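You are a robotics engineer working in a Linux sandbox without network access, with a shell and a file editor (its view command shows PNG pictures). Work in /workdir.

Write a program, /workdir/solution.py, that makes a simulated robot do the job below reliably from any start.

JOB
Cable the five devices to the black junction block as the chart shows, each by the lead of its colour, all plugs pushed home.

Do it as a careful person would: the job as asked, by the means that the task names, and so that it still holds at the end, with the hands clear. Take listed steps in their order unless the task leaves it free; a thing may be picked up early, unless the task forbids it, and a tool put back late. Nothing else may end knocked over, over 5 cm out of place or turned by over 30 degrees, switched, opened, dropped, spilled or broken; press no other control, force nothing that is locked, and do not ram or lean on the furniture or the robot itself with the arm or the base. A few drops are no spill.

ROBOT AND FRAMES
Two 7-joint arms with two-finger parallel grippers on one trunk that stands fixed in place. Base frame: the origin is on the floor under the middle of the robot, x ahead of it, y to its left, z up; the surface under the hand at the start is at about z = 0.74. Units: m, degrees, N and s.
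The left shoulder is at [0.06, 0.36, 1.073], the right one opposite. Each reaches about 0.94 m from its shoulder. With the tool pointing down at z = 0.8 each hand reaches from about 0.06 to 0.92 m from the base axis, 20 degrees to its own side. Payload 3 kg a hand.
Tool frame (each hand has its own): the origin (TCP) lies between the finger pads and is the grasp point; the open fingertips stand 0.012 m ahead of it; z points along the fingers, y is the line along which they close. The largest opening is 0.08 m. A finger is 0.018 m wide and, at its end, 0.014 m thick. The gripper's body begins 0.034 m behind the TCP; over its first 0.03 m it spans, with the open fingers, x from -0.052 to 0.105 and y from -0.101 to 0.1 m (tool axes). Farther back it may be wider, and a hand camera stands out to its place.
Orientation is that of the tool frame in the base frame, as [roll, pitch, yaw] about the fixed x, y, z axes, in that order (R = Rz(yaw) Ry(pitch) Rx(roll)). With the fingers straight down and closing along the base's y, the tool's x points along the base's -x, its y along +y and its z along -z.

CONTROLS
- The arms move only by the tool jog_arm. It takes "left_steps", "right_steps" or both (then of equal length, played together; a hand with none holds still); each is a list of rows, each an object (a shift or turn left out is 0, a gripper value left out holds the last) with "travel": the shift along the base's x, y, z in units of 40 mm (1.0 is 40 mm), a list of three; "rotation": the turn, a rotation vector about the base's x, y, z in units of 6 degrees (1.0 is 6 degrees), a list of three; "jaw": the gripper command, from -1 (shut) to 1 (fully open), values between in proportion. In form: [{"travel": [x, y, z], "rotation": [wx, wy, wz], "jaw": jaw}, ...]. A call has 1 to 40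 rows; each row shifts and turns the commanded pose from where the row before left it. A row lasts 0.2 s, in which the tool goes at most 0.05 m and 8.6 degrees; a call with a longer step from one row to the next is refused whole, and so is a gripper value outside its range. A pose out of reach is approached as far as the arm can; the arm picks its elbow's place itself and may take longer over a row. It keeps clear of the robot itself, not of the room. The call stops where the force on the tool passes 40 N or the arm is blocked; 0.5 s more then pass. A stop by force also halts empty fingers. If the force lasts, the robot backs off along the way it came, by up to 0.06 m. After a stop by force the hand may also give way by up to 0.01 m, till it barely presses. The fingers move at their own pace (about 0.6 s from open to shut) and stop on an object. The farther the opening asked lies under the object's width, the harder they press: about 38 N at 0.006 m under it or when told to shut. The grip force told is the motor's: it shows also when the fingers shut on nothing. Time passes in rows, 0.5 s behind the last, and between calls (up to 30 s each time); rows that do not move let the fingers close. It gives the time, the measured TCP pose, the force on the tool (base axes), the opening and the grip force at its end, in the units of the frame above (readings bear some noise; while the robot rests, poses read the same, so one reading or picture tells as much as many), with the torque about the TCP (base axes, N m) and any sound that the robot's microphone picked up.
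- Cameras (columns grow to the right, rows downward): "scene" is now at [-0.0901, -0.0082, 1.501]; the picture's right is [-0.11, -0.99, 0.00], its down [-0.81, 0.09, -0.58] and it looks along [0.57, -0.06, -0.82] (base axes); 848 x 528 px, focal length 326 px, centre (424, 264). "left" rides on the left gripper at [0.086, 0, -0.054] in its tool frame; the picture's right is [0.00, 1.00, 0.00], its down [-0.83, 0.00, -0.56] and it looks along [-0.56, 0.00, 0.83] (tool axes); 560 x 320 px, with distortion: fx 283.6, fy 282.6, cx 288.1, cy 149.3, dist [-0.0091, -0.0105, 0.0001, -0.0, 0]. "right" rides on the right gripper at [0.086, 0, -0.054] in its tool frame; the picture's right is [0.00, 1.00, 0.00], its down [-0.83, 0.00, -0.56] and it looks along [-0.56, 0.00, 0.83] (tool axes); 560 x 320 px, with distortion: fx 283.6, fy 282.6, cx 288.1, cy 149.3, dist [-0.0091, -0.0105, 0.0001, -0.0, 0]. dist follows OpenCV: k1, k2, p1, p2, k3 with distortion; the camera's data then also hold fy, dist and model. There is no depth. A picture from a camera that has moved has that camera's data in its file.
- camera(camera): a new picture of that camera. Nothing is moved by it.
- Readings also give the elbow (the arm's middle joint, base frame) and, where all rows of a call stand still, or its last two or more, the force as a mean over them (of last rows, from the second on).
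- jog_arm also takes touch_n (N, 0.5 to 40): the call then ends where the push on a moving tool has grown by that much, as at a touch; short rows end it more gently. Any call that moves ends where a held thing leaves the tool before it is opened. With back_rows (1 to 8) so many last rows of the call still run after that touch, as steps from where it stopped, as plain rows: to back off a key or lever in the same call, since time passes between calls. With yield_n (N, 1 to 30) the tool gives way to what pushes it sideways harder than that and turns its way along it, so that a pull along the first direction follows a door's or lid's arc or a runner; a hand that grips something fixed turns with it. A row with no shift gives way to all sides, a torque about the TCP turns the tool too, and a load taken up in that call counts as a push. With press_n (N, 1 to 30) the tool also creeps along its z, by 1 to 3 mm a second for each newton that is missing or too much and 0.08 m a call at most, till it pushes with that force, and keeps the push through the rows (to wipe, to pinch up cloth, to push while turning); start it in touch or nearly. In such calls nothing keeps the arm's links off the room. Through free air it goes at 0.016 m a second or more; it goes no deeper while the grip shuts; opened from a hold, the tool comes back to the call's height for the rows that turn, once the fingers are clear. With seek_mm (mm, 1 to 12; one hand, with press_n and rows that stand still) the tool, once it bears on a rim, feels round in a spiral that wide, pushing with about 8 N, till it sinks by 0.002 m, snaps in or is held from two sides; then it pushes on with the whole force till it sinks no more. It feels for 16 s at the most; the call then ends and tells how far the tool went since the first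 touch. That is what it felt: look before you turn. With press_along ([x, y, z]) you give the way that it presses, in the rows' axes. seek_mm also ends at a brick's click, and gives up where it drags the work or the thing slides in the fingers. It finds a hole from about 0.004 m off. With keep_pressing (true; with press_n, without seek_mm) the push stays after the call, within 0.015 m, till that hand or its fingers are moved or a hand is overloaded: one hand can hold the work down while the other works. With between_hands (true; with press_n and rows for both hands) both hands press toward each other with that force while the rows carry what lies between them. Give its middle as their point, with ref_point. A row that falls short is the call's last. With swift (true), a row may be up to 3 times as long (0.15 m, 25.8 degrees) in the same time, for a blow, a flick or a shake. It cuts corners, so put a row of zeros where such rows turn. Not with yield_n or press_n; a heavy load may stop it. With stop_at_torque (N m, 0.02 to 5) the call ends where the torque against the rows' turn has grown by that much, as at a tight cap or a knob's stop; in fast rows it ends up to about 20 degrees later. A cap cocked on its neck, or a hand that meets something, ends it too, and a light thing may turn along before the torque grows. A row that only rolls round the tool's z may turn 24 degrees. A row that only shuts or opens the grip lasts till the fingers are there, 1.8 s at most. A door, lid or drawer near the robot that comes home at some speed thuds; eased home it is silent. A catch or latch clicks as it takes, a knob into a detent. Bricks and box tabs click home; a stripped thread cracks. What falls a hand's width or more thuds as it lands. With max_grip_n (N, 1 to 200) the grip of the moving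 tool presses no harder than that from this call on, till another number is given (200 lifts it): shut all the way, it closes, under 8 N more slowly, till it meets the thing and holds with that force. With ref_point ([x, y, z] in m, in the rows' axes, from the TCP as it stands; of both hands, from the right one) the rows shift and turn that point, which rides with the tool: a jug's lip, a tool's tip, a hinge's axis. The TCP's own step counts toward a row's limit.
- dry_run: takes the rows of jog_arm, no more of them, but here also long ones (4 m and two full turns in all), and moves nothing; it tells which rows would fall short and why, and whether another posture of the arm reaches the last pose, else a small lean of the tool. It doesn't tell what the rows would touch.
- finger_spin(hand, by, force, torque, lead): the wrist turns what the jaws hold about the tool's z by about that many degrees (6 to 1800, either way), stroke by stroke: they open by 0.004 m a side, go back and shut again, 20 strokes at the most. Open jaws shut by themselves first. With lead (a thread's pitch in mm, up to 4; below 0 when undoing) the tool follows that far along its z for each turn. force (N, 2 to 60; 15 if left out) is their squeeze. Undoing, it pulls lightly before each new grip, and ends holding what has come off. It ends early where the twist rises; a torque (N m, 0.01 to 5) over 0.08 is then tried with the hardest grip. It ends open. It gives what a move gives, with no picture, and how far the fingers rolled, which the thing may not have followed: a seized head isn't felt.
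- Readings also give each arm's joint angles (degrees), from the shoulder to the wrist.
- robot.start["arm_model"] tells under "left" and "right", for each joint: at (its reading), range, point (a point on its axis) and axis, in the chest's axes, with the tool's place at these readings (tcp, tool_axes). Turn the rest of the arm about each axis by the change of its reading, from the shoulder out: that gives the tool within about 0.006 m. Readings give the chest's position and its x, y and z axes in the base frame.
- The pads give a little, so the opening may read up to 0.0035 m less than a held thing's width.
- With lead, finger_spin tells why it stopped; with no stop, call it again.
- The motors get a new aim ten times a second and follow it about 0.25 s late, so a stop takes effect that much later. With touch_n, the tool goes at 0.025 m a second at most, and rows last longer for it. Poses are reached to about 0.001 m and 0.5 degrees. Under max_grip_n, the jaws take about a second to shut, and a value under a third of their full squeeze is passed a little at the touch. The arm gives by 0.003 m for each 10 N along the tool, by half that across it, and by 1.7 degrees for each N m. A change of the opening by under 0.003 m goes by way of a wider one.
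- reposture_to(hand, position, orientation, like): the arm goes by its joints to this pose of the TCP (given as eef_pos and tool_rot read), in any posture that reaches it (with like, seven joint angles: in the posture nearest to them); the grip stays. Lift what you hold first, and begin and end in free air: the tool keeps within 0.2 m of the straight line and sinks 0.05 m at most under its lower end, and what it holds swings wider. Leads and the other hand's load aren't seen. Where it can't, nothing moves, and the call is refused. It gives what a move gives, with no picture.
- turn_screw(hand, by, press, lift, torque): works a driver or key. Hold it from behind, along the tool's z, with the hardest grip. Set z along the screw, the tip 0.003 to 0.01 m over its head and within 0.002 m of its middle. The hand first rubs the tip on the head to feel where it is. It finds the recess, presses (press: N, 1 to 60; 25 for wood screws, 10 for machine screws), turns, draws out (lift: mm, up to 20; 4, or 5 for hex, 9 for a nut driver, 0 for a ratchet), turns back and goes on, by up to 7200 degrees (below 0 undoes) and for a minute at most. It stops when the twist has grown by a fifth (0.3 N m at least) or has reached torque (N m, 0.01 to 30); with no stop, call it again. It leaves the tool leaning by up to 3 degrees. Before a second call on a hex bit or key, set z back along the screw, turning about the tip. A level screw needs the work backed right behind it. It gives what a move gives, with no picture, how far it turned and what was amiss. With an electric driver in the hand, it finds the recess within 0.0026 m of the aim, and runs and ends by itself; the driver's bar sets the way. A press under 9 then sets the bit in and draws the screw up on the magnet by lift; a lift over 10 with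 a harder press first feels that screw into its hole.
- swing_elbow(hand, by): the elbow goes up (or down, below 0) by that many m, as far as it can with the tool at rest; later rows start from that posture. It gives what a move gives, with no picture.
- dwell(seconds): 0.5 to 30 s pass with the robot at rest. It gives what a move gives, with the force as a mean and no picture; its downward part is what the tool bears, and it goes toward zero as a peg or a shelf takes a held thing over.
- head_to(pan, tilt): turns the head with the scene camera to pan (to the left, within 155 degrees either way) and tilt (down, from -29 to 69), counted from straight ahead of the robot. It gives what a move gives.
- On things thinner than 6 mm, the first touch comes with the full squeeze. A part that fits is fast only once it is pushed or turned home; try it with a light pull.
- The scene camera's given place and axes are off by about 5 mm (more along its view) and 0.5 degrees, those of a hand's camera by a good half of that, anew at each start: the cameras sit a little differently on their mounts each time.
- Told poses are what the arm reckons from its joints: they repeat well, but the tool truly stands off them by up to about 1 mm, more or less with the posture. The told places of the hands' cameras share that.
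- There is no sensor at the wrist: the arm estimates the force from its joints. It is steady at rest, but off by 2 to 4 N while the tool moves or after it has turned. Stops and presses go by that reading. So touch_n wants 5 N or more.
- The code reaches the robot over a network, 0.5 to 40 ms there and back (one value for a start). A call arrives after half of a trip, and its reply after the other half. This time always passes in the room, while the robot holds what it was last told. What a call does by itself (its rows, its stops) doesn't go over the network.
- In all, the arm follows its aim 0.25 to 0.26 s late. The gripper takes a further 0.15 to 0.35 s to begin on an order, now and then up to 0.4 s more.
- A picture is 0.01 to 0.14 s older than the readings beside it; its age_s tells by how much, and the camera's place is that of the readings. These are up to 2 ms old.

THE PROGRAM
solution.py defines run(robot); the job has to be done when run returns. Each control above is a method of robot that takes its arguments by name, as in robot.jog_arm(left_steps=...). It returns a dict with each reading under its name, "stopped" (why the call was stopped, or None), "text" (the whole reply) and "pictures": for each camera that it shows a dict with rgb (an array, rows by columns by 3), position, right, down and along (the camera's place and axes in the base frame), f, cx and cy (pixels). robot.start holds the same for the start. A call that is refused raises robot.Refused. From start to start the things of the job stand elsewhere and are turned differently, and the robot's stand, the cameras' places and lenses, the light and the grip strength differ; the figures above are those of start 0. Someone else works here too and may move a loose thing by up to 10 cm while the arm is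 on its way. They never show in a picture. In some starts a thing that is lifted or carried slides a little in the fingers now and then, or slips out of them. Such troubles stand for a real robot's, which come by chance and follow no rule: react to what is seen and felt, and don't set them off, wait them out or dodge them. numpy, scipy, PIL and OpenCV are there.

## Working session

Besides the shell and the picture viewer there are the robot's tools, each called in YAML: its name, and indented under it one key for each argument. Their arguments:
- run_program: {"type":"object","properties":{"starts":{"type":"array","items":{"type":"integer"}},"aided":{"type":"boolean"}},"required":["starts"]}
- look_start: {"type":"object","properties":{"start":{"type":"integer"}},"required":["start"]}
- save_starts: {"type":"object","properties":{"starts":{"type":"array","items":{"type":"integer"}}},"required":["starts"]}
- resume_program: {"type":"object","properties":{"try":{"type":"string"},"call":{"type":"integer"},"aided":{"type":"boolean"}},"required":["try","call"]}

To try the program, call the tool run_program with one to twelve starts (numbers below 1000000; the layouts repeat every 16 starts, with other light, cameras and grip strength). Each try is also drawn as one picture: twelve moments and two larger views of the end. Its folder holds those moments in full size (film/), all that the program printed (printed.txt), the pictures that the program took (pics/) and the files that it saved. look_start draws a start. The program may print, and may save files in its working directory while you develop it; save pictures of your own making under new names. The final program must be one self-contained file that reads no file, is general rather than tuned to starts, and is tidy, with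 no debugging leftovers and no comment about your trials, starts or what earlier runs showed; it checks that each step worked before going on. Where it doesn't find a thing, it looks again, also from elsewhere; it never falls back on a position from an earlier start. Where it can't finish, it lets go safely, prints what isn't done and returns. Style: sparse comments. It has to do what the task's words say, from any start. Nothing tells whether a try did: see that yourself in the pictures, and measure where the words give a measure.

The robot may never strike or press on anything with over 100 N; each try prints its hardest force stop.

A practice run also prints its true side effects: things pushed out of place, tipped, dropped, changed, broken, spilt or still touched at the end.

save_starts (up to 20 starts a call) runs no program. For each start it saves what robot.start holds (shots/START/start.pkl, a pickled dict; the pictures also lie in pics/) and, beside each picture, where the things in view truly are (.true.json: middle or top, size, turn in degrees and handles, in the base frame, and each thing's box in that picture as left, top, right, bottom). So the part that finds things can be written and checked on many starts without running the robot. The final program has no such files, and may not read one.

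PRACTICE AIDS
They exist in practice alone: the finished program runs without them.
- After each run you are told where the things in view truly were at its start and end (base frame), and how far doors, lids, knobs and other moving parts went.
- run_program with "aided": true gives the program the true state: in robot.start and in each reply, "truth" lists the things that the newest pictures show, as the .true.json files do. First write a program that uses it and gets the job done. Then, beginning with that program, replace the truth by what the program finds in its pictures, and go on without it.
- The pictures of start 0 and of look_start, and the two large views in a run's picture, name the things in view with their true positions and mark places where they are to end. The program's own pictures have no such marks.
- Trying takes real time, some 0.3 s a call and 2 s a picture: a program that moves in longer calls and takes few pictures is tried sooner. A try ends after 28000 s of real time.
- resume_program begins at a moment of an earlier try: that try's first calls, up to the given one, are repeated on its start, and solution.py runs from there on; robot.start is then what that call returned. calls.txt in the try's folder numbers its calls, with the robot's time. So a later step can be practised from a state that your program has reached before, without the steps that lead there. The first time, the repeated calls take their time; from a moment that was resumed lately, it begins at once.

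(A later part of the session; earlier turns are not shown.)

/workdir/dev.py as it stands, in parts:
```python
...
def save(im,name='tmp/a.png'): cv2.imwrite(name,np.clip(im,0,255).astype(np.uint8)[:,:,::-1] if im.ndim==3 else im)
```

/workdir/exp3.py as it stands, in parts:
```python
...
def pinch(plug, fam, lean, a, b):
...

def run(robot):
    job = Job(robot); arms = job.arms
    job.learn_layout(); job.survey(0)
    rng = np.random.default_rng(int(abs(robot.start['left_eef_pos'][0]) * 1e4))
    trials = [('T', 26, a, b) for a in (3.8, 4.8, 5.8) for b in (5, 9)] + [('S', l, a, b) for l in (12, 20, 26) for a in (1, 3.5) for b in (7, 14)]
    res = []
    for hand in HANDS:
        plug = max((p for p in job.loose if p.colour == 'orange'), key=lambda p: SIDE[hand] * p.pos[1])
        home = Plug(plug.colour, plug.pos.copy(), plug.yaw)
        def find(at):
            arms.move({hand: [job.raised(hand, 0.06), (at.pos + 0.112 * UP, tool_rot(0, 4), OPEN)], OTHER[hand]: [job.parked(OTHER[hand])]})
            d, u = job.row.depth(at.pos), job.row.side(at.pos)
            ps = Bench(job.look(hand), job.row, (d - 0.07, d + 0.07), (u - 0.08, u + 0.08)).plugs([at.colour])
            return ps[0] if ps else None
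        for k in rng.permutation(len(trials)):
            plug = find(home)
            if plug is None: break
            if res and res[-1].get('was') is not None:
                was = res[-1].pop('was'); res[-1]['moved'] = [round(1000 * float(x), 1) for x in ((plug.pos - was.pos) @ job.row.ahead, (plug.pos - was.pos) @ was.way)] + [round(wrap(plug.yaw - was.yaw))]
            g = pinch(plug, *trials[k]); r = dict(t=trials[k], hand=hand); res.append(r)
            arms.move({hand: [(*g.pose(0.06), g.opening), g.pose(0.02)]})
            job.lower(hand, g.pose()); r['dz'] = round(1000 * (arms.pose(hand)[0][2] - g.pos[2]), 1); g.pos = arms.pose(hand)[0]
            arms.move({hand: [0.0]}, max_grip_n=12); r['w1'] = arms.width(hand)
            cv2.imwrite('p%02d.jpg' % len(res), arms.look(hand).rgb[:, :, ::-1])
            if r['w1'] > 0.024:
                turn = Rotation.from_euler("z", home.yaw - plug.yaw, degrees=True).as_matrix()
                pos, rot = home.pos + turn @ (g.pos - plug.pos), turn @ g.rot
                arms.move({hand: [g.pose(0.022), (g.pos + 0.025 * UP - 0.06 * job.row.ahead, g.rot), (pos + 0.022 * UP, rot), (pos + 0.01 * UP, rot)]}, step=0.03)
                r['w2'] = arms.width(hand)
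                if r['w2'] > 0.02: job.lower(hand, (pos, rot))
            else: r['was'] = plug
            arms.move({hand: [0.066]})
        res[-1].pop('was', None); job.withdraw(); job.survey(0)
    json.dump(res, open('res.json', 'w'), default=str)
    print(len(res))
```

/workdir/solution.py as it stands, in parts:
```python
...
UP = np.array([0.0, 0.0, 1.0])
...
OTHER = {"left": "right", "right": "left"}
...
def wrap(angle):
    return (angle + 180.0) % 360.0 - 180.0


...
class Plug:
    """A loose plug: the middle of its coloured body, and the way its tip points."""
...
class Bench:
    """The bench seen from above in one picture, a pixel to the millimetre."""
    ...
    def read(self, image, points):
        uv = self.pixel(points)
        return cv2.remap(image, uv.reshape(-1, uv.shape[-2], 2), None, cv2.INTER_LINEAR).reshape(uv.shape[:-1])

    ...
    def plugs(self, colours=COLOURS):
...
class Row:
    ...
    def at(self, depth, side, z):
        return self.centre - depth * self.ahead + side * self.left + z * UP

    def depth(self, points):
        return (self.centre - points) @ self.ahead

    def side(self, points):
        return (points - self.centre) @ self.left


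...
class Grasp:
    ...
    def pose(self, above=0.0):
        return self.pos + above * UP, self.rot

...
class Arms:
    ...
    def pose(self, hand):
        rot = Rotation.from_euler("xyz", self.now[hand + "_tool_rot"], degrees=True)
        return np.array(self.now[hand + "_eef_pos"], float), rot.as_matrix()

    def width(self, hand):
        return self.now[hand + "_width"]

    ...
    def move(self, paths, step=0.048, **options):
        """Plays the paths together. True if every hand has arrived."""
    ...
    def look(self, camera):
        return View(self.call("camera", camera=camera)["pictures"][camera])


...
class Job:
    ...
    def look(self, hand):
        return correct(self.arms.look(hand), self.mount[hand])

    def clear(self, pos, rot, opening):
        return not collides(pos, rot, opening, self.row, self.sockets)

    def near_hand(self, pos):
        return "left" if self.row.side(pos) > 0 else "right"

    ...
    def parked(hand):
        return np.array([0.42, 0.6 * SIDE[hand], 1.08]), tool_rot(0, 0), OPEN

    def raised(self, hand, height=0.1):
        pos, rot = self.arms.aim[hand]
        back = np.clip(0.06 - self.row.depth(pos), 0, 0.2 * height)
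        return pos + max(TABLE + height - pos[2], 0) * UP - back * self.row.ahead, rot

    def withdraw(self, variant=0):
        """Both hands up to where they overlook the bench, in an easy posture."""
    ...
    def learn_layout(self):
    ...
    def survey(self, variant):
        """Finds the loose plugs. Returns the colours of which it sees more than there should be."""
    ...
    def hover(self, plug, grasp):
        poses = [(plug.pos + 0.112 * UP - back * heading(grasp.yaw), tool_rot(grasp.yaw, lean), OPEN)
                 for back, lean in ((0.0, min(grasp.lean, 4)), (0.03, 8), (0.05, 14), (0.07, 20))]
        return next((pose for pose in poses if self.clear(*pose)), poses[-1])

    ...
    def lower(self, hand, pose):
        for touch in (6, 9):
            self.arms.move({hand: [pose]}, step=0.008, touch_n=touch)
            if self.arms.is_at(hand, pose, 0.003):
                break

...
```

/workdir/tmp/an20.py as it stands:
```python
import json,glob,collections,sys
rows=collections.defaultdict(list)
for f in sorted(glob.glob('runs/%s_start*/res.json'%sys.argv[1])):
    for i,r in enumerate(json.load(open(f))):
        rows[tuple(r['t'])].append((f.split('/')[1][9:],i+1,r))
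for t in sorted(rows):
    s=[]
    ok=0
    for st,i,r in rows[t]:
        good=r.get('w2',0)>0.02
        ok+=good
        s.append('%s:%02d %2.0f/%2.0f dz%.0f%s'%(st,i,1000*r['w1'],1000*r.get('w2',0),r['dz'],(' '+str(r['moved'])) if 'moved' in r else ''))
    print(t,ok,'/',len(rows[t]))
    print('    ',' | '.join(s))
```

View /workdir/tmp/a.png

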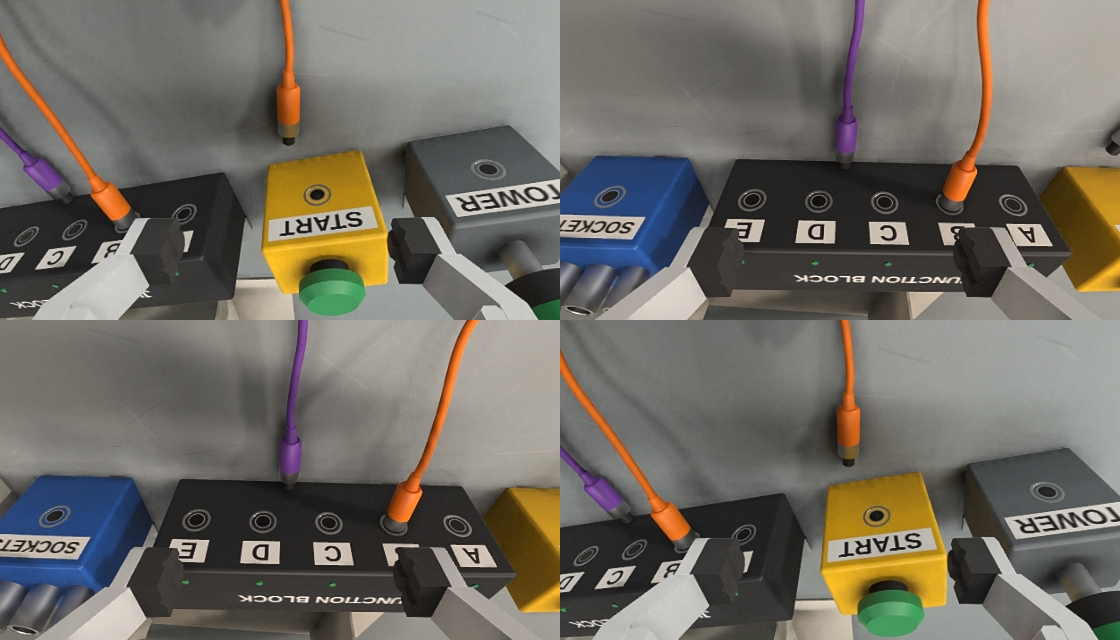

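```bash
cd /workdir && python3 - <<'E'
s=open('exp3.py').read().split('def run(robot)')[0]
s+='''def run(robot):
    job = Job(robot); arms = job.arms
    job.learn_layout(); job.survey(0)
    rng = np.random.default_rng(int(abs(robot.start['left_eef_pos'][0]) * 1e4))
    trials = [('T', 26, 3.8, 5), ('T', 20, 3.9, 5), ('S', 26, 3.5, 7), ('S', 26, 1, 7), ('S', 26, 1, 14), ('S', 26, 0.5, 0), ('S', 20, 3.5, 7), ('S', 20, 1, 14), ('S', 30, 1, 7)]
    res = []
    for plug in sorted((p for p in job.loose if job.row.depth(p.pos) < 0.05), key=lambda p: job.row.depth(p.pos))[:3]:
        hand = job.near_hand(plug.pos)
        home = Plug(plug.colour, plug.pos.copy(), plug.yaw)
        home.pos = home.pos - max(0.024 - job.row.depth(home.pos), 0) * job.row.ahead
        def find(at):
            arms.move({hand: [job.raised(hand, 0.08), job.hover(at, pinch(at, 'T', 26, 3.8, 5))], OTHER[hand]: [job.parked(OTHER[hand])]})
            d, u = job.row.depth(at.pos), job.row.side(at.pos)
            b = Bench(job.look(hand), job.row, (d - 0.07, d + 0.07), (u - 0.08, u + 0.08))
            ps = b.plugs([at.colour])
            cv2.imwrite('b%02d.jpg' % (len(res) + 1), cv2.resize(b.rgb[:, :, ::-1], None, fx=2, fy=2))
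            return ps[0] if ps else None
        seen = None
        for k in np.concatenate([rng.permutation(len(trials)) for _ in range(1)]):
            plug = seen = seen or find(home)
            if plug is None: break
            if res and res[-1].get('was') is not None:
                was = res[-1].pop('was'); res[-1]['moved'] = [round(1000 * float(x), 1) for x in ((plug.pos - was.pos) @ job.row.ahead, (plug.pos - was.pos) @ was.way)] + [round(wrap(plug.yaw - was.yaw))]
            g = pinch(plug, *trials[k])
            if not job.clear(*g.pose(), g.opening): continue
            seen = None
            r = dict(t=trials[k], hand=hand, at='%s%.0f/%.0f' % (plug.colour[:2], 1000 * job.row.depth(plug.pos), plug.yaw)); res.append(r)
            arms.move({hand: [(*g.pose(0.06), g.opening), g.pose(0.02)]})
            job.lower(hand, g.pose()); r['dz'] = round(1000 * (arms.pose(hand)[0][2] - g.pos[2]), 1); g.pos = arms.pose(hand)[0]
            arms.move({hand: [0.0]}, max_grip_n=12); r['w1'] = arms.width(hand)
            cv2.imwrite('p%02d.jpg' % len(res), arms.look(hand).rgb[:, :, ::-1])
            if r['w1'] > 0.024:
                turn = Rotation.from_euler("z", home.yaw - plug.yaw, degrees=True).as_matrix()
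                pos, rot = home.pos + turn @ (g.pos - plug.pos), turn @ g.rot
                if not job.clear(pos, rot, 0.066): pos, rot = g.pos, g.rot
                arms.move({hand: [(g.pos + 0.022 * UP - 0.012 * job.row.ahead, g.rot), (g.pos + 0.03 * UP - 0.04 * job.row.ahead + 0.01 * plug.way, g.rot), (pos + 0.022 * UP, rot), (pos + 0.01 * UP, rot)]}, step=0.03)
                r['w2'] = arms.width(hand)
                if r['w2'] > 0.02: job.lower(hand, (pos, rot))
            else: r['was'] = plug
            arms.move({hand: [0.066]})
        if res: res[-1].pop('was', None)
        job.withdraw()
    json.dump(res, open('res.json', 'w'), default=str)
    print(len(res))
'''
open('exp4.py','w').write(s)
a=open('tmp/an20.py').read().replace("'%s:%02d %2.0f/%2.0f dz%.0f%s'%(st,i,","'%s:%02d %s %2.0f/%2.0f dz%.0f%s'%(st,i,r.get('at',''),")
open('tmp/an20.py','w').write(a)
E
cat src/*.py exp4.py > solution.py && python -m py_compile solution.py
```

```text
(no output)
```

run_program:
  starts: [1,3,6,8,9,10,14,15]

```text
start 1: the program ran to its end; ended at 104 s after 73 calls; force stops 0; side effects: none; picture: runs/021_start1/film.png
truly, at the start (base frame, m): orange lead middle [0.493, 0.146, 0.747]; orange plug middle [0.46, 0.416, 0.747], turned 5.0 degrees; orange plug middle [0.536, -0.122, 0.747], turned 3.0 degrees; green lead middle [0.289, 0.031, 0.743]; green plug middle [0.297, 0.303, 0.747], turned 178.0 degrees; green plug middle [0.28, -0.241, 0.747], turned 178.0 degrees; purple lead middle [0.372, -0.024, 0.743]; purple plug middle [0.384, 0.248, 0.747], turned 177.0 degrees; purple plug middle [0.36, -0.296, 0.747], turned 177.0 degrees; yellow lead middle [0.488, 0.039, 0.743]; yellow plug middle [0.443, 0.304,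 0.748], turned -155.0 degrees; yellow plug middle [0.514, -0.232, 0.747], turned -173.0 degrees; black lead middle [0.366, 0.162, 0.743]; black plug middle [0.39, 0.433, 0.747], turned 175.0 degrees; black plug middle [0.343, -0.109, 0.747], turned 175.0 degrees; cabling chart middle [0.833, 0.157, 0.918], turned -90.0 degrees
truly, at the end (base frame, m): orange lead middle [0.483, 0.14, 0.746]; orange plug middle [0.458, 0.408, 0.748], turned -4.0 degrees; orange plug middle [0.545, -0.125, 0.748], turned 14.0 degrees; green lead middle [0.289, 0.031, 0.743]; green plug middle [0.297, 0.303, 0.747], turned 178.0 degrees; green plug middle [0.28, -0.241, 0.747], turned 178.0 degrees; purple lead middle [0.372, -0.024, 0.743]; purple plug middle [0.384, 0.248, 0.747], turned 177.0 degrees; purple plug middle [0.36, -0.296, 0.747], turned 177.0 degrees; yellow lead middle [0.482, 0.04, 0.743]; yellow plug middle [0.43, 0.302, 0.748], turned -156.0 degrees; yellow plug middle [0.516, -0.229, 0.748], turned -174.0 degrees; black lead middle [0.366, 0.162, 0.743]; black plug middle [0.39, 0.433, 0.747], turned 175.0 degrees; black plug middle [0.343, -0.109, 0.747], turned 175.0 degrees
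[ WARN:0@44.457] global loadsave.cpp:1063 imwrite_ Unsupported depth image for selected encoder is fallbacked to CV_8U.
6

start 3: the program ran to its end; ended at 63 s after 44 calls; force stops 0; side effects: none; picture: runs/021_start3/film.png
truly, at the start (base frame, m): orange lead middle [0.464, 0.106, 0.745]; orange plug middle [0.498, 0.373, 0.748], turned 171.0 degrees; orange plug middle [0.5, -0.156, 0.748], turned -158.0 degrees; green lead middle [0.335, -0.075, 0.743]; green plug middle [0.313, 0.196, 0.747], turned -175.0 degrees; green plug middle [0.358, -0.346, 0.747], turned -175.0 degrees; purple lead middle [0.463, -0.046, 0.743]; purple plug middle [0.515, 0.221, 0.748], turned 169.0 degrees; purple plug middle [0.411, -0.313, 0.748], turned 168.0 degrees; yellow lead middle [0.47, 0.011, 0.745]; yellow plug middle [0.452, 0.281, 0.748], turned -179.0 degrees; yellow plug middle [0.526, -0.253, 0.748], turned -162.0 degrees; black lead middle [0.363, 0.125, 0.745]; black plug middle [0.322, 0.394, 0.747], turned -175.0 degrees; black plug middle [0.429, -0.138, 0.747], turned -166.0 degrees; cabling chart middle [0.813, -0.038, 0.918], turned -99.0 degrees
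truly, at the end (base frame, m): orange lead middle [0.471, 0.101, 0.746]; orange plug middle [0.498, 0.369, 0.748], turned 170.0 degrees; orange plug middle [0.508, -0.163, 0.748], turned -159.0 degrees; green lead middle [0.335, -0.075, 0.743]; green plug middle [0.313, 0.196, 0.747], turned -175.0 degrees; green plug middle [0.358, -0.346, 0.747], turned -175.0 degrees; purple lead middle [0.472, -0.04, 0.743]; purple plug middle [0.548, 0.22, 0.747], turned 165.0 degrees; purple plug middle [0.41, -0.304, 0.748], turned 168.0 degrees; yellow lead middle [0.48, -0.002, 0.745]; yellow plug middle [0.455, 0.268, 0.748], turned -179.0 degrees; yellow plug middle [0.539, -0.265, 0.748], turned -158.0 degrees; black lead middle [0.362, 0.125, 0.743]; black plug middle [0.322, 0.394, 0.748], turned -176.0 degrees; black plug middle [0.425, -0.139, 0.748], turned -167.0 degrees
[ WARN:0@50.289] global loadsave.cpp:1063 imwrite_ Unsupported depth image for selected encoder is fallbacked to CV_8U.
3

start 6: the program ran to its end; ended at 50 s after 31 calls; force stops 0; side effects: none; picture: runs/021_start6/film.png
truly, at the start (base frame, m): orange lead middle [0.515, -0.053, 0.743]; orange plug middle [0.5, 0.218, 0.747], turned 178.0 degrees; orange plug middle [0.527, -0.325, 0.747], turned 179.0 degrees; green lead middle [0.368, -0.156, 0.743]; green plug middle [0.302, 0.106, 0.747], turned -176.0 degrees; green plug middle [0.43, -0.419, 0.747], turned -168.0 degrees; purple lead middle [0.497, -0.202, 0.744]; purple plug middle [0.53, 0.068, 0.747], turned 164.0 degrees; purple plug middle [0.492, -0.474, 0.747], turned 180.0 degrees; yellow lead middle [0.467, -0.115, 0.743]; yellow plug middle [0.46, 0.157, 0.747], turned -179.0 degrees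; yellow plug middle [0.475, -0.387, 0.747], turned -179.0 degrees; black lead middle [0.351, 0.029, 0.745]; black plug middle [0.335, 0.299, 0.747], turned -177.0 degrees; black plug middle [0.323, -0.239, 0.747], turned 170.0 degrees; cabling chart middle [0.772, -0.145, 0.918], turned -94.0 degrees
truly, at the end (base frame, m): orange lead middle [0.52, -0.067, 0.743]; orange plug middle [0.502, 0.205, 0.748], turned 180.0 degrees; orange plug middle [0.541, -0.338, 0.748], turned 179.0 degrees; green lead middle [0.368, -0.156, 0.743]; green plug middle [0.302, 0.106, 0.747], turned -176.0 degrees; green plug middle [0.43, -0.419, 0.747], turned -168.0 degrees; purple lead middle [0.497, -0.198, 0.744]; purple plug middle [0.535, 0.07, 0.748], turned 167.0 degrees; purple plug middle [0.493, -0.469, 0.748], turned -180.0 degrees; yellow lead middle [0.467, -0.115, 0.743]; yellow plug middle [0.461, 0.157, 0.748], turned -178.0 degrees; yellow plug middle [0.475, -0.387, 0.748], turned -179.0 degrees; black lead middle [0.351, 0.029, 0.745]; black plug middle [0.335, 0.299, 0.747], turned -177.0 degrees; black plug middle [0.323, -0.239, 0.747], turned 170.0 degrees
[ WARN:0@50.854] global loadsave.cpp:1063 imwrite_ Unsupported depth image for selected encoder is fallbacked to CV_8U.
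1

start 8: the program ran to its end; ended at 152 s after 101 calls; force stops 0; side effects: none; picture: runs/021_start8/film.png
truly, at the start (base frame, m): orange lead middle [0.471, 0.007, 0.744]; orange plug middle [0.451, 0.277, 0.747], turned -178.0 degrees; orange plug middle [0.475, -0.265, 0.747], turned 180.0 degrees; green lead middle [0.297, -0.179, 0.743]; green plug middle [0.279, 0.093, 0.747], turned -176.0 degrees; green plug middle [0.315, -0.45, 0.747], turned -176.0 degrees; purple lead middle [0.344, -0.149, 0.743]; purple plug middle [0.318, 0.122, 0.747], turned -174.0 degrees; purple plug middle [0.371, -0.42, 0.747], turned -174.0 degrees; yellow lead middle [0.524, 0.012, 0.743]; yellow plug middle [0.517, 0.284, 0.747], turned -179.0 degrees; yellow plug middle [0.53, -0.26, 0.747], turned -179.0 degrees; black lead middle [0.457, -0.078, 0.743]; black plug middle [0.396, 0.184, 0.747], turned -171.0 degrees; black plug middle [0.519, -0.34, 0.747], turned -179.0 degrees; cabling chart middle [0.817, -0.09, 0.918], turned -99.0 degrees
truly, at the end (base frame, m): orange lead middle [0.47, 0.004, 0.745]; orange plug middle [0.452, 0.276, 0.748], turned -175.0 degrees; orange plug middle [0.477, -0.268, 0.748], turned -179.0 degrees; green lead middle [0.297, -0.179, 0.743]; green plug middle [0.279, 0.093, 0.747], turned -176.0 degrees; green plug middle [0.315, -0.45, 0.747], turned -176.0 degrees; purple lead middle [0.344, -0.149, 0.743]; purple plug middle [0.318, 0.122, 0.747], turned -174.0 degrees; purple plug middle [0.371, -0.42, 0.747], turned -174.0 degrees; yellow lead middle [0.514, -0.005, 0.743]; yellow plug middle [0.522, 0.265, 0.747], turned 179.0 degrees; yellow plug middle [0.542, -0.273, 0.748], turned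 -169.0 degrees; black lead middle [0.466, -0.077, 0.743]; black plug middle [0.42, 0.191, 0.748], turned -170.0 degrees; black plug middle [0.515, -0.343, 0.748], turned 175.0 degrees
[ WARN:0@44.924] global loadsave.cpp:1063 imwrite_ Unsupported depth image for selected encoder is fallbacked to CV_8U.
9

start 9: the program ran to its end; ended at 153 s after 115 calls; force stops 0; side effects: none; picture: runs/021_start9/film.png
truly, at the start (base frame, m): orange lead middle [0.487, 0.094, 0.744]; orange plug middle [0.466, 0.358, 0.747], turned 171.0 degrees; orange plug middle [0.523, -0.17, 0.747], turned 177.0 degrees; green lead middle [0.297, -0.105, 0.743]; green plug middle [0.276, 0.16, 0.747], turned 170.0 degrees; green plug middle [0.345, -0.37, 0.747], turned -179.0 degrees; purple lead middle [0.408, 0.048, 0.743]; purple plug middle [0.422, 0.32, 0.747], turned 177.0 degrees; purple plug middle [0.394, -0.223, 0.747], turned 177.0 degrees; yellow lead middle [0.491, -0.111, 0.743]; yellow plug middle [0.517, 0.159, 0.747], turned 176.0 degrees; yellow plug middle [0.475, -0.382, 0.747], turned 176.0 degrees; black lead middle [0.323, 0.01, 0.744]; black plug middle [0.299, 0.281, 0.747], turned -174.0 degrees; black plug middle [0.317, -0.261, 0.748], turned 170.0 degrees; cabling chart middle [0.829, 0.13, 0.918], turned -111.0 degrees
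truly, at the end (base frame, m): orange lead middle [0.475, 0.11, 0.745]; orange plug middle [0.463, 0.38, 0.748], turned 176.0 degrees; orange plug middle [0.534, -0.154, 0.748], turned -159.0 degrees; green lead middle [0.297, -0.105, 0.743]; green plug middle [0.276, 0.16, 0.747], turned 170.0 degrees; green plug middle [0.345, -0.37, 0.747], turned -179.0 degrees; purple lead middle [0.408, 0.048, 0.743]; purple plug middle [0.422, 0.32, 0.747], turned 177.0 degrees; purple plug middle [0.394, -0.223, 0.747], turned 177.0 degrees; yellow lead middle [0.489, -0.117, 0.743]; yellow plug middle [0.518, 0.152, 0.748], turned 175.0 degrees; yellow plug middle [0.476, -0.388, 0.748], turned 180.0 degrees; black lead middle [0.323, 0.01, 0.744]; black plug middle [0.299, 0.281, 0.747], turned -174.0 degrees; black plug middle [0.317, -0.261, 0.748], turned 170.0 degrees
[ WARN:0@49.099] global loadsave.cpp:1063 imwrite_ Unsupported depth image for selected encoder is fallbacked to CV_8U.
11

start 10: the program ran to its end; ended at 175 s after 119 calls; force stops 0; side effects: none; picture: runs/021_start10/film.png
truly, at the start (base frame, m): orange lead middle [0.501, -0.045, 0.746]; orange plug middle [0.509, 0.228, 0.747], turned 176.0 degrees; orange plug middle [0.502, -0.317, 0.747], turned -179.0 degrees; green lead middle [0.305, 0.048, 0.743]; green plug middle [0.303, 0.32, 0.747], turned -180.0 degrees; green plug middle [0.307, -0.224, 0.747], turned -180.0 degrees; purple lead middle [0.375, -0.008, 0.743]; purple plug middle [0.396, 0.263, 0.747], turned 176.0 degrees; purple plug middle [0.354, -0.279, 0.747], turned 176.0 degrees; yellow lead middle [0.507, 0.059, 0.743]; yellow plug middle [0.527, 0.329, 0.747], turned 180.0 degrees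; yellow plug middle [0.481, -0.211, 0.747], turned 178.0 degrees; black lead middle [0.414, 0.101, 0.743]; black plug middle [0.426, 0.373, 0.747], turned 178.0 degrees; black plug middle [0.403, -0.171, 0.747], turned 178.0 degrees; cabling chart middle [0.836, 0.113, 0.918], turned -79.0 degrees
truly, at the end (base frame, m): orange lead middle [0.494, -0.049, 0.744]; orange plug middle [0.51, 0.222, 0.748], turned 171.0 degrees; orange plug middle [0.51, -0.32, 0.748], turned -174.0 degrees; green lead middle [0.305, 0.048, 0.743]; green plug middle [0.303, 0.32, 0.747], turned -180.0 degrees; green plug middle [0.307, -0.224, 0.747], turned -180.0 degrees; purple lead middle [0.375, -0.008, 0.743]; purple plug middle [0.396, 0.263, 0.747], turned 176.0 degrees; purple plug middle [0.354, -0.279, 0.747], turned 176.0 degrees; yellow lead middle [0.517, 0.049, 0.743]; yellow plug middle [0.538, 0.317, 0.748], turned -174.0 degrees; yellow plug middle [0.479, -0.22, 0.748], turned 175.0 degrees; black lead middle [0.414, 0.101, 0.743]; black plug middle [0.426, 0.373, 0.747], turned 178.0 degrees; black plug middle [0.403, -0.171, 0.747], turned 178.0 degrees
[ WARN:0@49.148] global loadsave.cpp:1063 imwrite_ Unsupported depth image for selected encoder is fallbacked to CV_8U.
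11

start 14: the program ran to its end; ended at 53 s after 35 calls; force stops 0; side effects: none; picture: runs/021_start14/film.png
truly, at the start (base frame, m): orange lead middle [0.487, -0.09, 0.744]; orange plug middle [0.501, 0.181, 0.748], turned 177.0 degrees; orange plug middle [0.469, -0.362, 0.747], turned 177.0 degrees; green lead middle [0.287, -0.022, 0.743]; green plug middle [0.294, 0.25, 0.747], turned 179.0 degrees; green plug middle [0.281, -0.294, 0.747], turned 179.0 degrees; purple lead middle [0.5, 0.095, 0.743]; purple plug middle [0.471, 0.365, 0.747], turned -172.0 degrees; purple plug middle [0.527, -0.175, 0.747], turned -174.0 degrees; yellow lead middle [0.438, 0.01, 0.743]; yellow plug middle [0.402, 0.275, 0.75], turned -161.0 degrees; yellow plug middle [0.419, -0.26, 0.747], turned 174.0 degrees; black lead middle [0.368, 0.133, 0.743]; black plug middle [0.408, 0.402, 0.747], turned 171.0 degrees; black plug middle [0.328, -0.136, 0.747], turned 172.0 degrees; cabling chart middle [0.823, 0.069, 0.918], turned -108.0 degrees
truly, at the end (base frame, m): orange lead middle [0.486, -0.091, 0.744]; orange plug middle [0.504, 0.181, 0.748], turned 177.0 degrees; orange plug middle [0.469, -0.363, 0.748], turned 176.0 degrees; green lead middle [0.287, -0.022, 0.743]; green plug middle [0.294, 0.25, 0.747], turned 179.0 degrees; green plug middle [0.281, -0.294, 0.747], turned 179.0 degrees; purple lead middle [0.501, 0.098, 0.743]; purple plug middle [0.473, 0.368, 0.748], turned -173.0 degrees; purple plug middle [0.539, -0.171, 0.747], turned -170.0 degrees; yellow lead middle [0.438, 0.01, 0.743]; yellow plug middle [0.402, 0.275, 0.75], turned -161.0 degrees; yellow plug middle [0.419, -0.26, 0.747], turned 174.0 degrees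; black lead middle [0.368, 0.133, 0.743]; black plug middle [0.408, 0.402, 0.747], turned 171.0 degrees; black plug middle [0.328, -0.136, 0.747], turned 172.0 degrees
[ WARN:0@42.284] global loadsave.cpp:1063 imwrite_ Unsupported depth image for selected encoder is fallbacked to CV_8U.
2

start 15: the program ran to its end; ended at 230 s after 166 calls; force stops 0; side effects: none; picture: runs/021_start15/film.png
truly, at the start (base frame, m): orange lead middle [0.423, -0.011, 0.743]; orange plug middle [0.422, 0.261, 0.747], turned -180.0 degrees; orange plug middle [0.425, -0.283, 0.747], turned -180.0 degrees; green lead middle [0.282, 0.031, 0.743]; green plug middle [0.284, 0.303, 0.747], turned 180.0 degrees; green plug middle [0.281, -0.241, 0.747], turned 180.0 degrees; purple lead middle [0.492, -0.088, 0.743]; purple plug middle [0.482, 0.184, 0.747], turned -175.0 degrees; purple plug middle [0.486, -0.36, 0.747], turned 178.0 degrees; yellow lead middle [0.516, 0.061, 0.743]; yellow plug middle [0.506, 0.331, 0.747], turned 179.0 degrees; yellow plug middle [0.511, -0.209, 0.747], turned 172.0 degrees; black lead middle [0.347, -0.064, 0.743]; black plug middle [0.352, 0.208, 0.747], turned 179.0 degrees; black plug middle [0.341, -0.336, 0.747], turned 179.0 degrees; cabling chart middle [0.754, -0.072, 0.918], turned -89.0 degrees
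truly, at the end (base frame, m): orange lead middle [0.423, -0.011, 0.743]; orange plug middle [0.422, 0.261, 0.747], turned -180.0 degrees; orange plug middle [0.425, -0.283, 0.747], turned -180.0 degrees; green lead middle [0.282, 0.031, 0.743]; green plug middle [0.284, 0.303, 0.747], turned 180.0 degrees; green plug middle [0.281, -0.241, 0.747], turned 180.0 degrees; purple lead middle [0.495, -0.098, 0.743]; purple plug middle [0.485, 0.174, 0.748], turned -180.0 degrees; purple plug middle [0.513, -0.37, 0.748], turned -176.0 degrees; yellow lead middle [0.512, 0.057, 0.743]; yellow plug middle [0.507, 0.328, 0.748], turned 178.0 degrees; yellow plug middle [0.54, -0.213, 0.748], turned -173.0 degrees; black lead middle [0.347, -0.064, 0.743]; black plug middle [0.352, 0.208, 0.747], turned 179.0 degrees; black plug middle [0.341, -0.336, 0.747], turned 179.0 degrees
[ WARN:0@41.879] global loadsave.cpp:1063 imwrite_ Unsupported depth image for selected encoder is fallbacked to CV_8U.
16
```

```bash
cd /workdir && python3 tmp/an20.py 021; python3 - <<'E'
import json,glob
from PIL import Image, ImageDraw
ims=[]
for f in sorted(glob.glob('runs/021_start*/res.json')):
    d=f[:-8]
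    for i,r in enumerate(json.load(open(f))):
        if r.get('w2',0)<0.02:
            m=Image.new('RGB',(620,280)); m.paste(Image.open(d+'b%02d.jpg'%(i+1)).transpose(Image.FLIP_LEFT_RIGHT),(0,0)); m.paste(Image.open(d+'p%02d.jpg'%(i+1)).crop((140,160,440,320)).rotate(180).resize((300,160)),(320,60))
            ImageDraw.Draw(m).text((325,5),'%s %d %s %s\nw%.0f dz%s %s'%(d[14:-1],i+1,r['t'],r['at'],1000*r['w1'],r['dz'],r.get('moved')))
            ims.append(m)
print(len(ims))
W=Image.new('RGB',(620*3,280*((len(ims)+2)//3)))
for i,m in enumerate(ims): W.paste(m,(620*(i%3),280*(i//3)))
W.save('tmp/a.png')
E
```

```text
('S', 20, 1, 14) 5 / 5
     15:03 ye40/-97 45/45 dz4 | 15:11 ye50/86 46/46 dz-0 | 8:06 ye39/86 46/46 dz-0 | 9:01 or31/-95 46/46 dz-0 | 9:08 ye34/88 46/46 dz-0
('S', 20, 3.5, 7) 6 / 8
     1:05 ye38/-78 46/46 dz-0 | 10:06 or47/85 45/45 dz-0 | 14:01 pu28/-86 46/46 dz0 | 15:07 ye28/-89 45/45 dz-0 | 15:14 ye37/83 46/46 dz-1 | 8:09 ye39/91  0/ 0 dz0 | 9:04 or30/-88  0/ 0 dz-0 [15.0, -5.5, 4] | 9:06 ye36/83 46/46 dz-0
('S', 26, 0.5, 0) 9 / 12
     1:01 or18/-87 32/ 0 dz1 | 1:04 ye35/-84 55/55 dz0 | 10:03 ye27/93 55/55 dz0 | 10:08 or48/81 55/47 dz-0 | 15:01 ye42/-99 55/55 dz1 | 15:09 ye44/89 36/36 dz3 | 3:01 ye27/-74  0/ 0 dz1 [11.0, 15.1, -1] | 3:02 pu40/80 55/55 dz1 | 6:01 pu25/74 35/35 dz4 | 8:01 ye25/-89  4/ 0 dz1 [11.5, 1.2, 7] | 8:05 ye33/82 55/55 dz0 | 9:05 ye37/86 55/55 dz0
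('S', 26, 1, 7) 5 / 6
     1:02 ye40/-84 46/46 dz0 | 10:11 or45/84 46/46 dz0 | 15:06 ye41/-93 28/ 0 dz3 | 15:12 ye48/88 45/45 dz3 | 8:04 ye38/95 46/37 dz-0 | 9:10 ye34/87 55/44 dz0
('S', 26, 1, 14) 6 / 8
     10:01 ye27/90 45/45 dz1 | 10:10 or47/84 46/46 dz-0 | 15:02 ye41/-97 46/46 dz4 | 15:15 ye50/87 45/45 dz-0 | 3:03 pu40/82  0/ 0 dz-0 [30.0, -4.3, -2] | 8:03 ye37/92 46/46 dz0 | 9:02 or33/-89  0/ 0 dz-0 [14.0, -6.7, 2] | 9:07 ye36/84 45/45 dz-0
('S', 26, 3.5, 7) 6 / 9
     1:06 ye39/-80 46/46 dz-0 | 10:04 ye26/92  0/ 0 dz-1 [11.5, -12.9, 5] | 10:07 or47/84 45/45 dz0 | 14:02 pu21/-88  0/ 0 dz-0 [5.5, -3.3, 7] | 15:05 ye37/-97 46/46 dz-0 | 15:13 ye47/88  0/ 0 dz4 [10.0, -1.6, -5] | 8:02 ye36/91 46/46 dz1 | 9:03 or19/-87 46/46 dz0 | 9:11 ye26/79 46/46 dz0
('T', 20, 3.9, 5) 4 / 4
     10:09 or38/82 45/45 dz-0 | 15:04 ye38/-98 45/45 dz-0 | 15:16 ye48/89 46/46 dz1 | 8:07 ye38/93 45/45 dz0
('T', 26, 3.8, 5) 6 / 7
     1:03 ye35/-84 45/45 dz-0 | 10:02 ye25/94 45/45 dz-0 | 10:05 or47/82 45/45 dz-0 | 15:08 ye37/-95  0/ 0 dz-1 | 15:10 ye53/87 46/46 dz0 | 8:08 ye39/91 46/46 dz-0 | 9:09 ye32/85 45/45 dz-0
12
```

View /workdir/tmp/a.png

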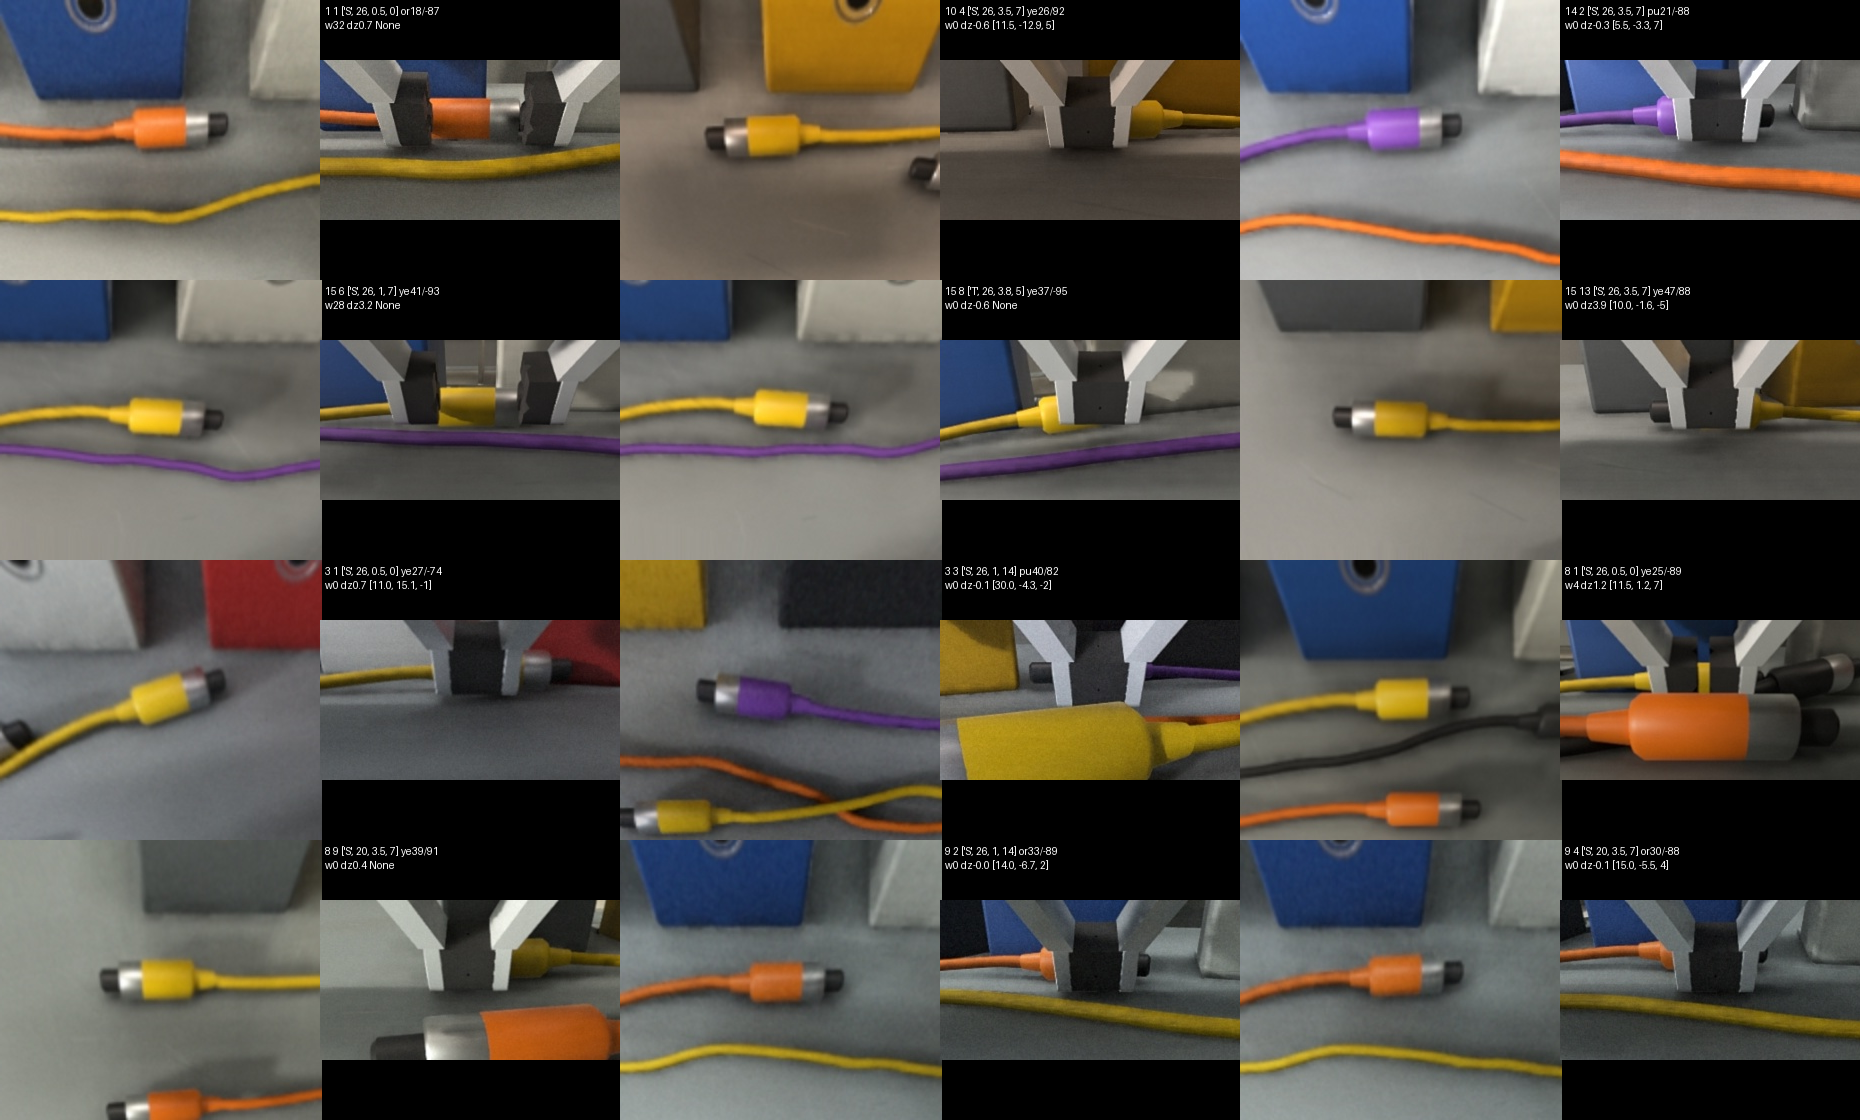

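```bash
cd /workdir && cat fitset.py; cat dev.py; python3 -c "
import json,glob
f=glob.glob('shots/8/**/*.true.json',recursive=True); print(f); print(json.dumps(json.load(open(f[0])))[:900])"; ls runs/021_start8 | head -50; cat runs/021_start8/printed.txt
```

```text
exec(open('close.py').read().split("if __name__=='__main__':\n    ims")[0])
def true_plugs(run):
    s=int(run.split('start')[1]); out=[]
    if not os.path.exists(f'shots/{s}'): return out
    for t in truth(s):
        if t['name'].endswith('plug'): out.append((t['name'].split()[0],np.array(t['centre']),t['yaw']))
    return out
def runs(pre=('013','015','016','017')): return [d[5:] for p in pre for d in sorted(glob.glob(f'runs/{p}_*'))]
def err(p,T):
    c=[t for t in T if t[0]==p.colour]
    if not c: return None
    t=min(c,key=lambda t:np.linalg.norm(t[1]-p.pos)); d=(p.pos-t[1])*1000
    return np.array([d@p.way,d@p.left*np.sign(p.left[0]),(p.yaw-t[2])%180-90,p.score])
def evaluate(colours=COLOURS,verbose=True):
    E=collections.defaultdict(list); S=collections.defaultdict(list)
    for run in runs():
        T=true_plugs(run); row=state(run,0)[0]
        n=sorted(int(f[-7:-4]) for f in glob.glob(f'runs/{run}/state*.pkl'))[0]
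        ps=distinct([p for k,h,s in zip((n-1,n),HANDS,((-0.09,0.63),(-0.68,0.09))) for p in Bench(view(run,k,h),row,(0,0.31),s).plugs()])
        for c in colours:
            same=[p for p in ps if p.colour==c]
            for p in same[:2]: E['survey',c].append(err(p,T))
            S['false',c]+=[p.score for p in same[2:3]]
        done=set()
        for n,h,col,d,u in closeups(run):
            if col in colours:
                b=Bench(view(run,n,h),row,(d-0.08,d+0.08),(u-0.08,u+0.08)); at=row.at(d,u,0.7475)
                ps=[p for p in b.plugs([col]) if np.linalg.norm(p.pos-at)<0.025]
                S['close',col].append(ps[0].score if ps else 0)
                if ps and col not in done and np.abs(err(ps[0],T)-[-6,0,0,0])[:2].max()<7 and min(np.linalg.norm(t[1]-at) for t in T if t[0]==col)<0.012: E['close',col].append(err(ps[0],T))
            done.add(col)
    for k,e in sorted(E.items()):
        e=np.array([x for x in e if x is not None]); m=np.median(e,0)
        print(k,len(e),'median',m[:3],'mad',np.median(np.abs(e-m),0)[:3],'max',np.abs(e-m).max(0)[:3],'score %.2f min %.2f'%(m[3],e[:,3].min()))
    for k,s in sorted(S.items()): print(k,len(s),' '.join('%.2f'%x for x in (sorted(s)[:14] if k[0]=='close' else sorted(s)[::-1][:10])))
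if __name__=='__main__': evaluate()
import sys,time,pickle,glob,os,json
for f in sorted(glob.glob('src/[ab]_*.py')): exec(open(f).read())
from tools import L
np.set_printoptions(precision=1,suppress=True,linewidth=200)
S=[1,2,3,4,5,6,8,9,10,12,13,14]
def setup(s):
    f=f'tmp/setup{s}.pkl'
    row=find_block(View(L(f'009_start{s}','scene')[0]))
    views={h:[View(L(f'009_start{s}',f'row{i}_{h}')[0]) for i in range(4)] for h in HANDS}
    mount={h:mount_error(views[h]) for h in HANDS}
    for h in HANDS:
        for v in views[h]: v.pos=v.pos+mount[h]@v.axes
    rows=fit_row(views,row)
    socks=find_sockets(views,rows)
    return mount,rows,socks
def cached(s):
    f=f'tmp/setup{s}.pkl'
    if not os.path.exists(f): pickle.dump(setup(s),open(f,'wb'))
    return pickle.load(open(f,'rb'))
def V(s,n,h):
    return correct(View(L(f'009_start{s}',n)[0]),cached(s)[0][h])
def truth(s):
    d=json.load(open(f'shots/{s}/pics/000_scene.true.json'))
    return d['things'] if 'things' in d else d
def save(im,name='tmp/a.png'): cv2.imwrite(name,np.clip(im,0,255).astype(np.uint8)[:,:,::-1] if im.ndim==3 else im)
['shots/8/pics/000_scene.true.json', 'shots/8/pics/000_right.true.json', 'shots/8/pics/000_left.true.json']
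{"time_s": 0.0, "things": [{"name": "orange lead", "centre": [0.471, 0.007, 0.744], "corners": [[0.475, -0.239, 0.747], [0.475, -0.239, 0.747], [0.452, 0.251, 0.747], [0.452, 0.251, 0.747]], "top_z": 0.747, "box": [291, 251, 481, 280]}, {"name": "orange plug", "centre": [0.451, 0.277, 0.747], "size": [0.015, 0.015, 0.056], "yaw": -178.0, "tilt": 90, "foot_top_z": [0.739, 0.756], "box": [268, 277, 291, 284]}, {"name": "orange plug", "centre": [0.475, -0.265, 0.747], "size": [0.015, 0.015, 0.056], "yaw": 180.0, "tilt": 90, "foot_top_z": [0.739, 0.756], "box": [481, 248, 502, 255]}, {"name": "green lead", "centre": [0.297, -0.179, 0.743], "corners": [[0.313, -0.424, 0.747], [0.313, -0.424, 0.747], [0.281, 0.067, 0.747], [0.281, 0.067, 0.747]], "top_z": 0.747, "box": [368, 296, 571, 334]}, {"name": "green plug", "centre": [0.279, 0.093, 0.747], "size": [0.015, 0.015, 0.056], "yaw": -176.0, "
b01.jpg
b02.jpg
b03.jpg
b04.jpg
b05.jpg
b06.jpg
b07.jpg
b08.jpg
b09.jpg
calls.txt
film
film.png
p01.jpg
p02.jpg
p03.jpg
p04.jpg
p05.jpg
p06.jpg
p07.jpg
p08.jpg
p09.jpg
pics
printed.txt
res.json
solution.py
[ WARN:0@44.924] global loadsave.cpp:1063 imwrite_ Unsupported depth image for selected encoder is fallbacked to CV_8U.
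9
```

```bash
cd /workdir && cat close.py; cat > tmp/off.py <<'E'
import sys,glob,re,collections,numpy as np
C=collections.defaultdict(list)
for d in [d for p in sys.argv[1:] for d in sorted(glob.glob(f'runs/{p}_*'))]:
    for l in open(d+'/log.txt'):
        l=re.sub(r'\s+',' ',l.replace("'",'').replace('array','').replace('np.float64','')).strip()
        m=re.match(r'choose \((\w+), (\w+), d(\S+) u(\S+), to (\S+), \((\w+), (\S+), (\S+),',l)
        if m: dep=float(m[3]); kind=m[6]; yaw=float(m[7])
        m=re.match(r'close v(\d+) \(off, \(\[(.*?),(.*?),',l)
        if m: C[kind, min(int(dep*50),4)*20].append(float(m[2]))
for k,v in sorted(C.items()): print(k,len(v),np.percentile(v,[10,50,90]))
E
python3 tmp/off.py 013 015 016 017 019
```

```text
exec(open('mont.py').read().split("if __name__")[0])
import re
def closeups(run):
    out=[];ch=None
    for l in open(f'runs/{run}/log.txt'):
        m=re.match(r"  choose \('(\w+)', '(\w+)', 'd(\S+) u(\S+)'",l)
        if m: ch=m.groups()
        m=re.match(r"  close v(\d+)",l)
        if m: out.append((int(m[1]),ch[0],ch[1],float(ch[2]),float(ch[3])))
    return out
def show(run,n,h,col,d,u,k=1.5):
    row=state(run,n)[0]
    b=Bench(view(run,n,h),row,(d-0.07,d+0.07),(u-0.08,u+0.08)); ps=b.plugs()
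    im=b.rgb.copy()
    me=[p for p in ps if p.colour==col]
    if me:
        me=min(me,key=lambda p:np.linalg.norm(p.pos-row.at(d,u,0.7475)))
        a=Surroundings(b,me,[p for p in ps if p is not me and p.score>0.55])
        edge=cv2.morphologyEx((a.height>0).astype(np.uint8),cv2.MORPH_GRADIENT,np.ones((2,2)))>0
        im[edge]=(0,255,255)
        cv2.line(im,*[tuple(int(x) for x in b.pixel(me.pos+t*me.way)) for t in (0,0.034)],(255,0,0),1)
    im=cv2.resize(np.ascontiguousarray(im[:140,:160][:,::-1]),None,fx=k,fy=k)
    cv2.putText(im,f'{run[-2:]} {n} {col[:2]}',(3,12),0,0.45,(255,255,255),1); return im
if __name__=='__main__':
    ims=[]
    for a in sys.argv[1:]:
        run,*ns=a.split(':')
        ims+=[show(run,*c) for c in closeups(run) if not ns or str(c[0]) in ns]
    save(tile(ims,6))Traceback (most recent call last):
  File "/workdir/tmp/off.py", line 9, in <module>
    if m: C[kind, min(int(dep*50),4)*20].append(float(m[2]))
            ^^^^
NameError: name 'kind' is not defined
```

```bash
cd /workdir && grep -m2 -A1 choose runs/013_start1/log.txt; sed -i 's/^C=/kind=None;dep=0\nC=/' tmp/off.py; python3 tmp/off.py 015 016 017 019
```

```text
  choose ('left', 'yellow', 'd0.110 u0.195', 'to -0.004', 'final', 115, 0.3)
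  close v10 ('off', array([1.8, 0.7, 0. ]), 0.83, 'final', 20, 'z0.7592', 0.9)
--
  choose ('left', 'black', 'd0.165 u0.323', 'to -0.095', 'final', 85, 0.0)
  close v13 ('off', array([1.2, 2.8, 0. ]), 0.68, 'final', 20, 'z0.7556', 0.0)
('ends', 0) 1 [0.3 0.3 0.3]
('ends', 20) 27 [-2.96  0.1   1.82]
('ends', 40) 38 [-1.5  0.5  1.5]
('ends', 60) 17 [-0.2  0.9  2. ]
('ends', 80) 55 [-1.   0.5  1.8]
('final', 20) 4 [1.5  2.   3.34]
('final', 40) 7 [-0.94  2.    2.96]
('final', 60) 4 [0.75 1.8  3.27]
('final', 80) 336 [-1.   0.7  2.2]
('side', 20) 2 [0.55 0.75 0.95]
('side', 60) 2 [1.27 2.35 3.43]
('side', 80) 96 [-1.35  0.7   2.  ]
```

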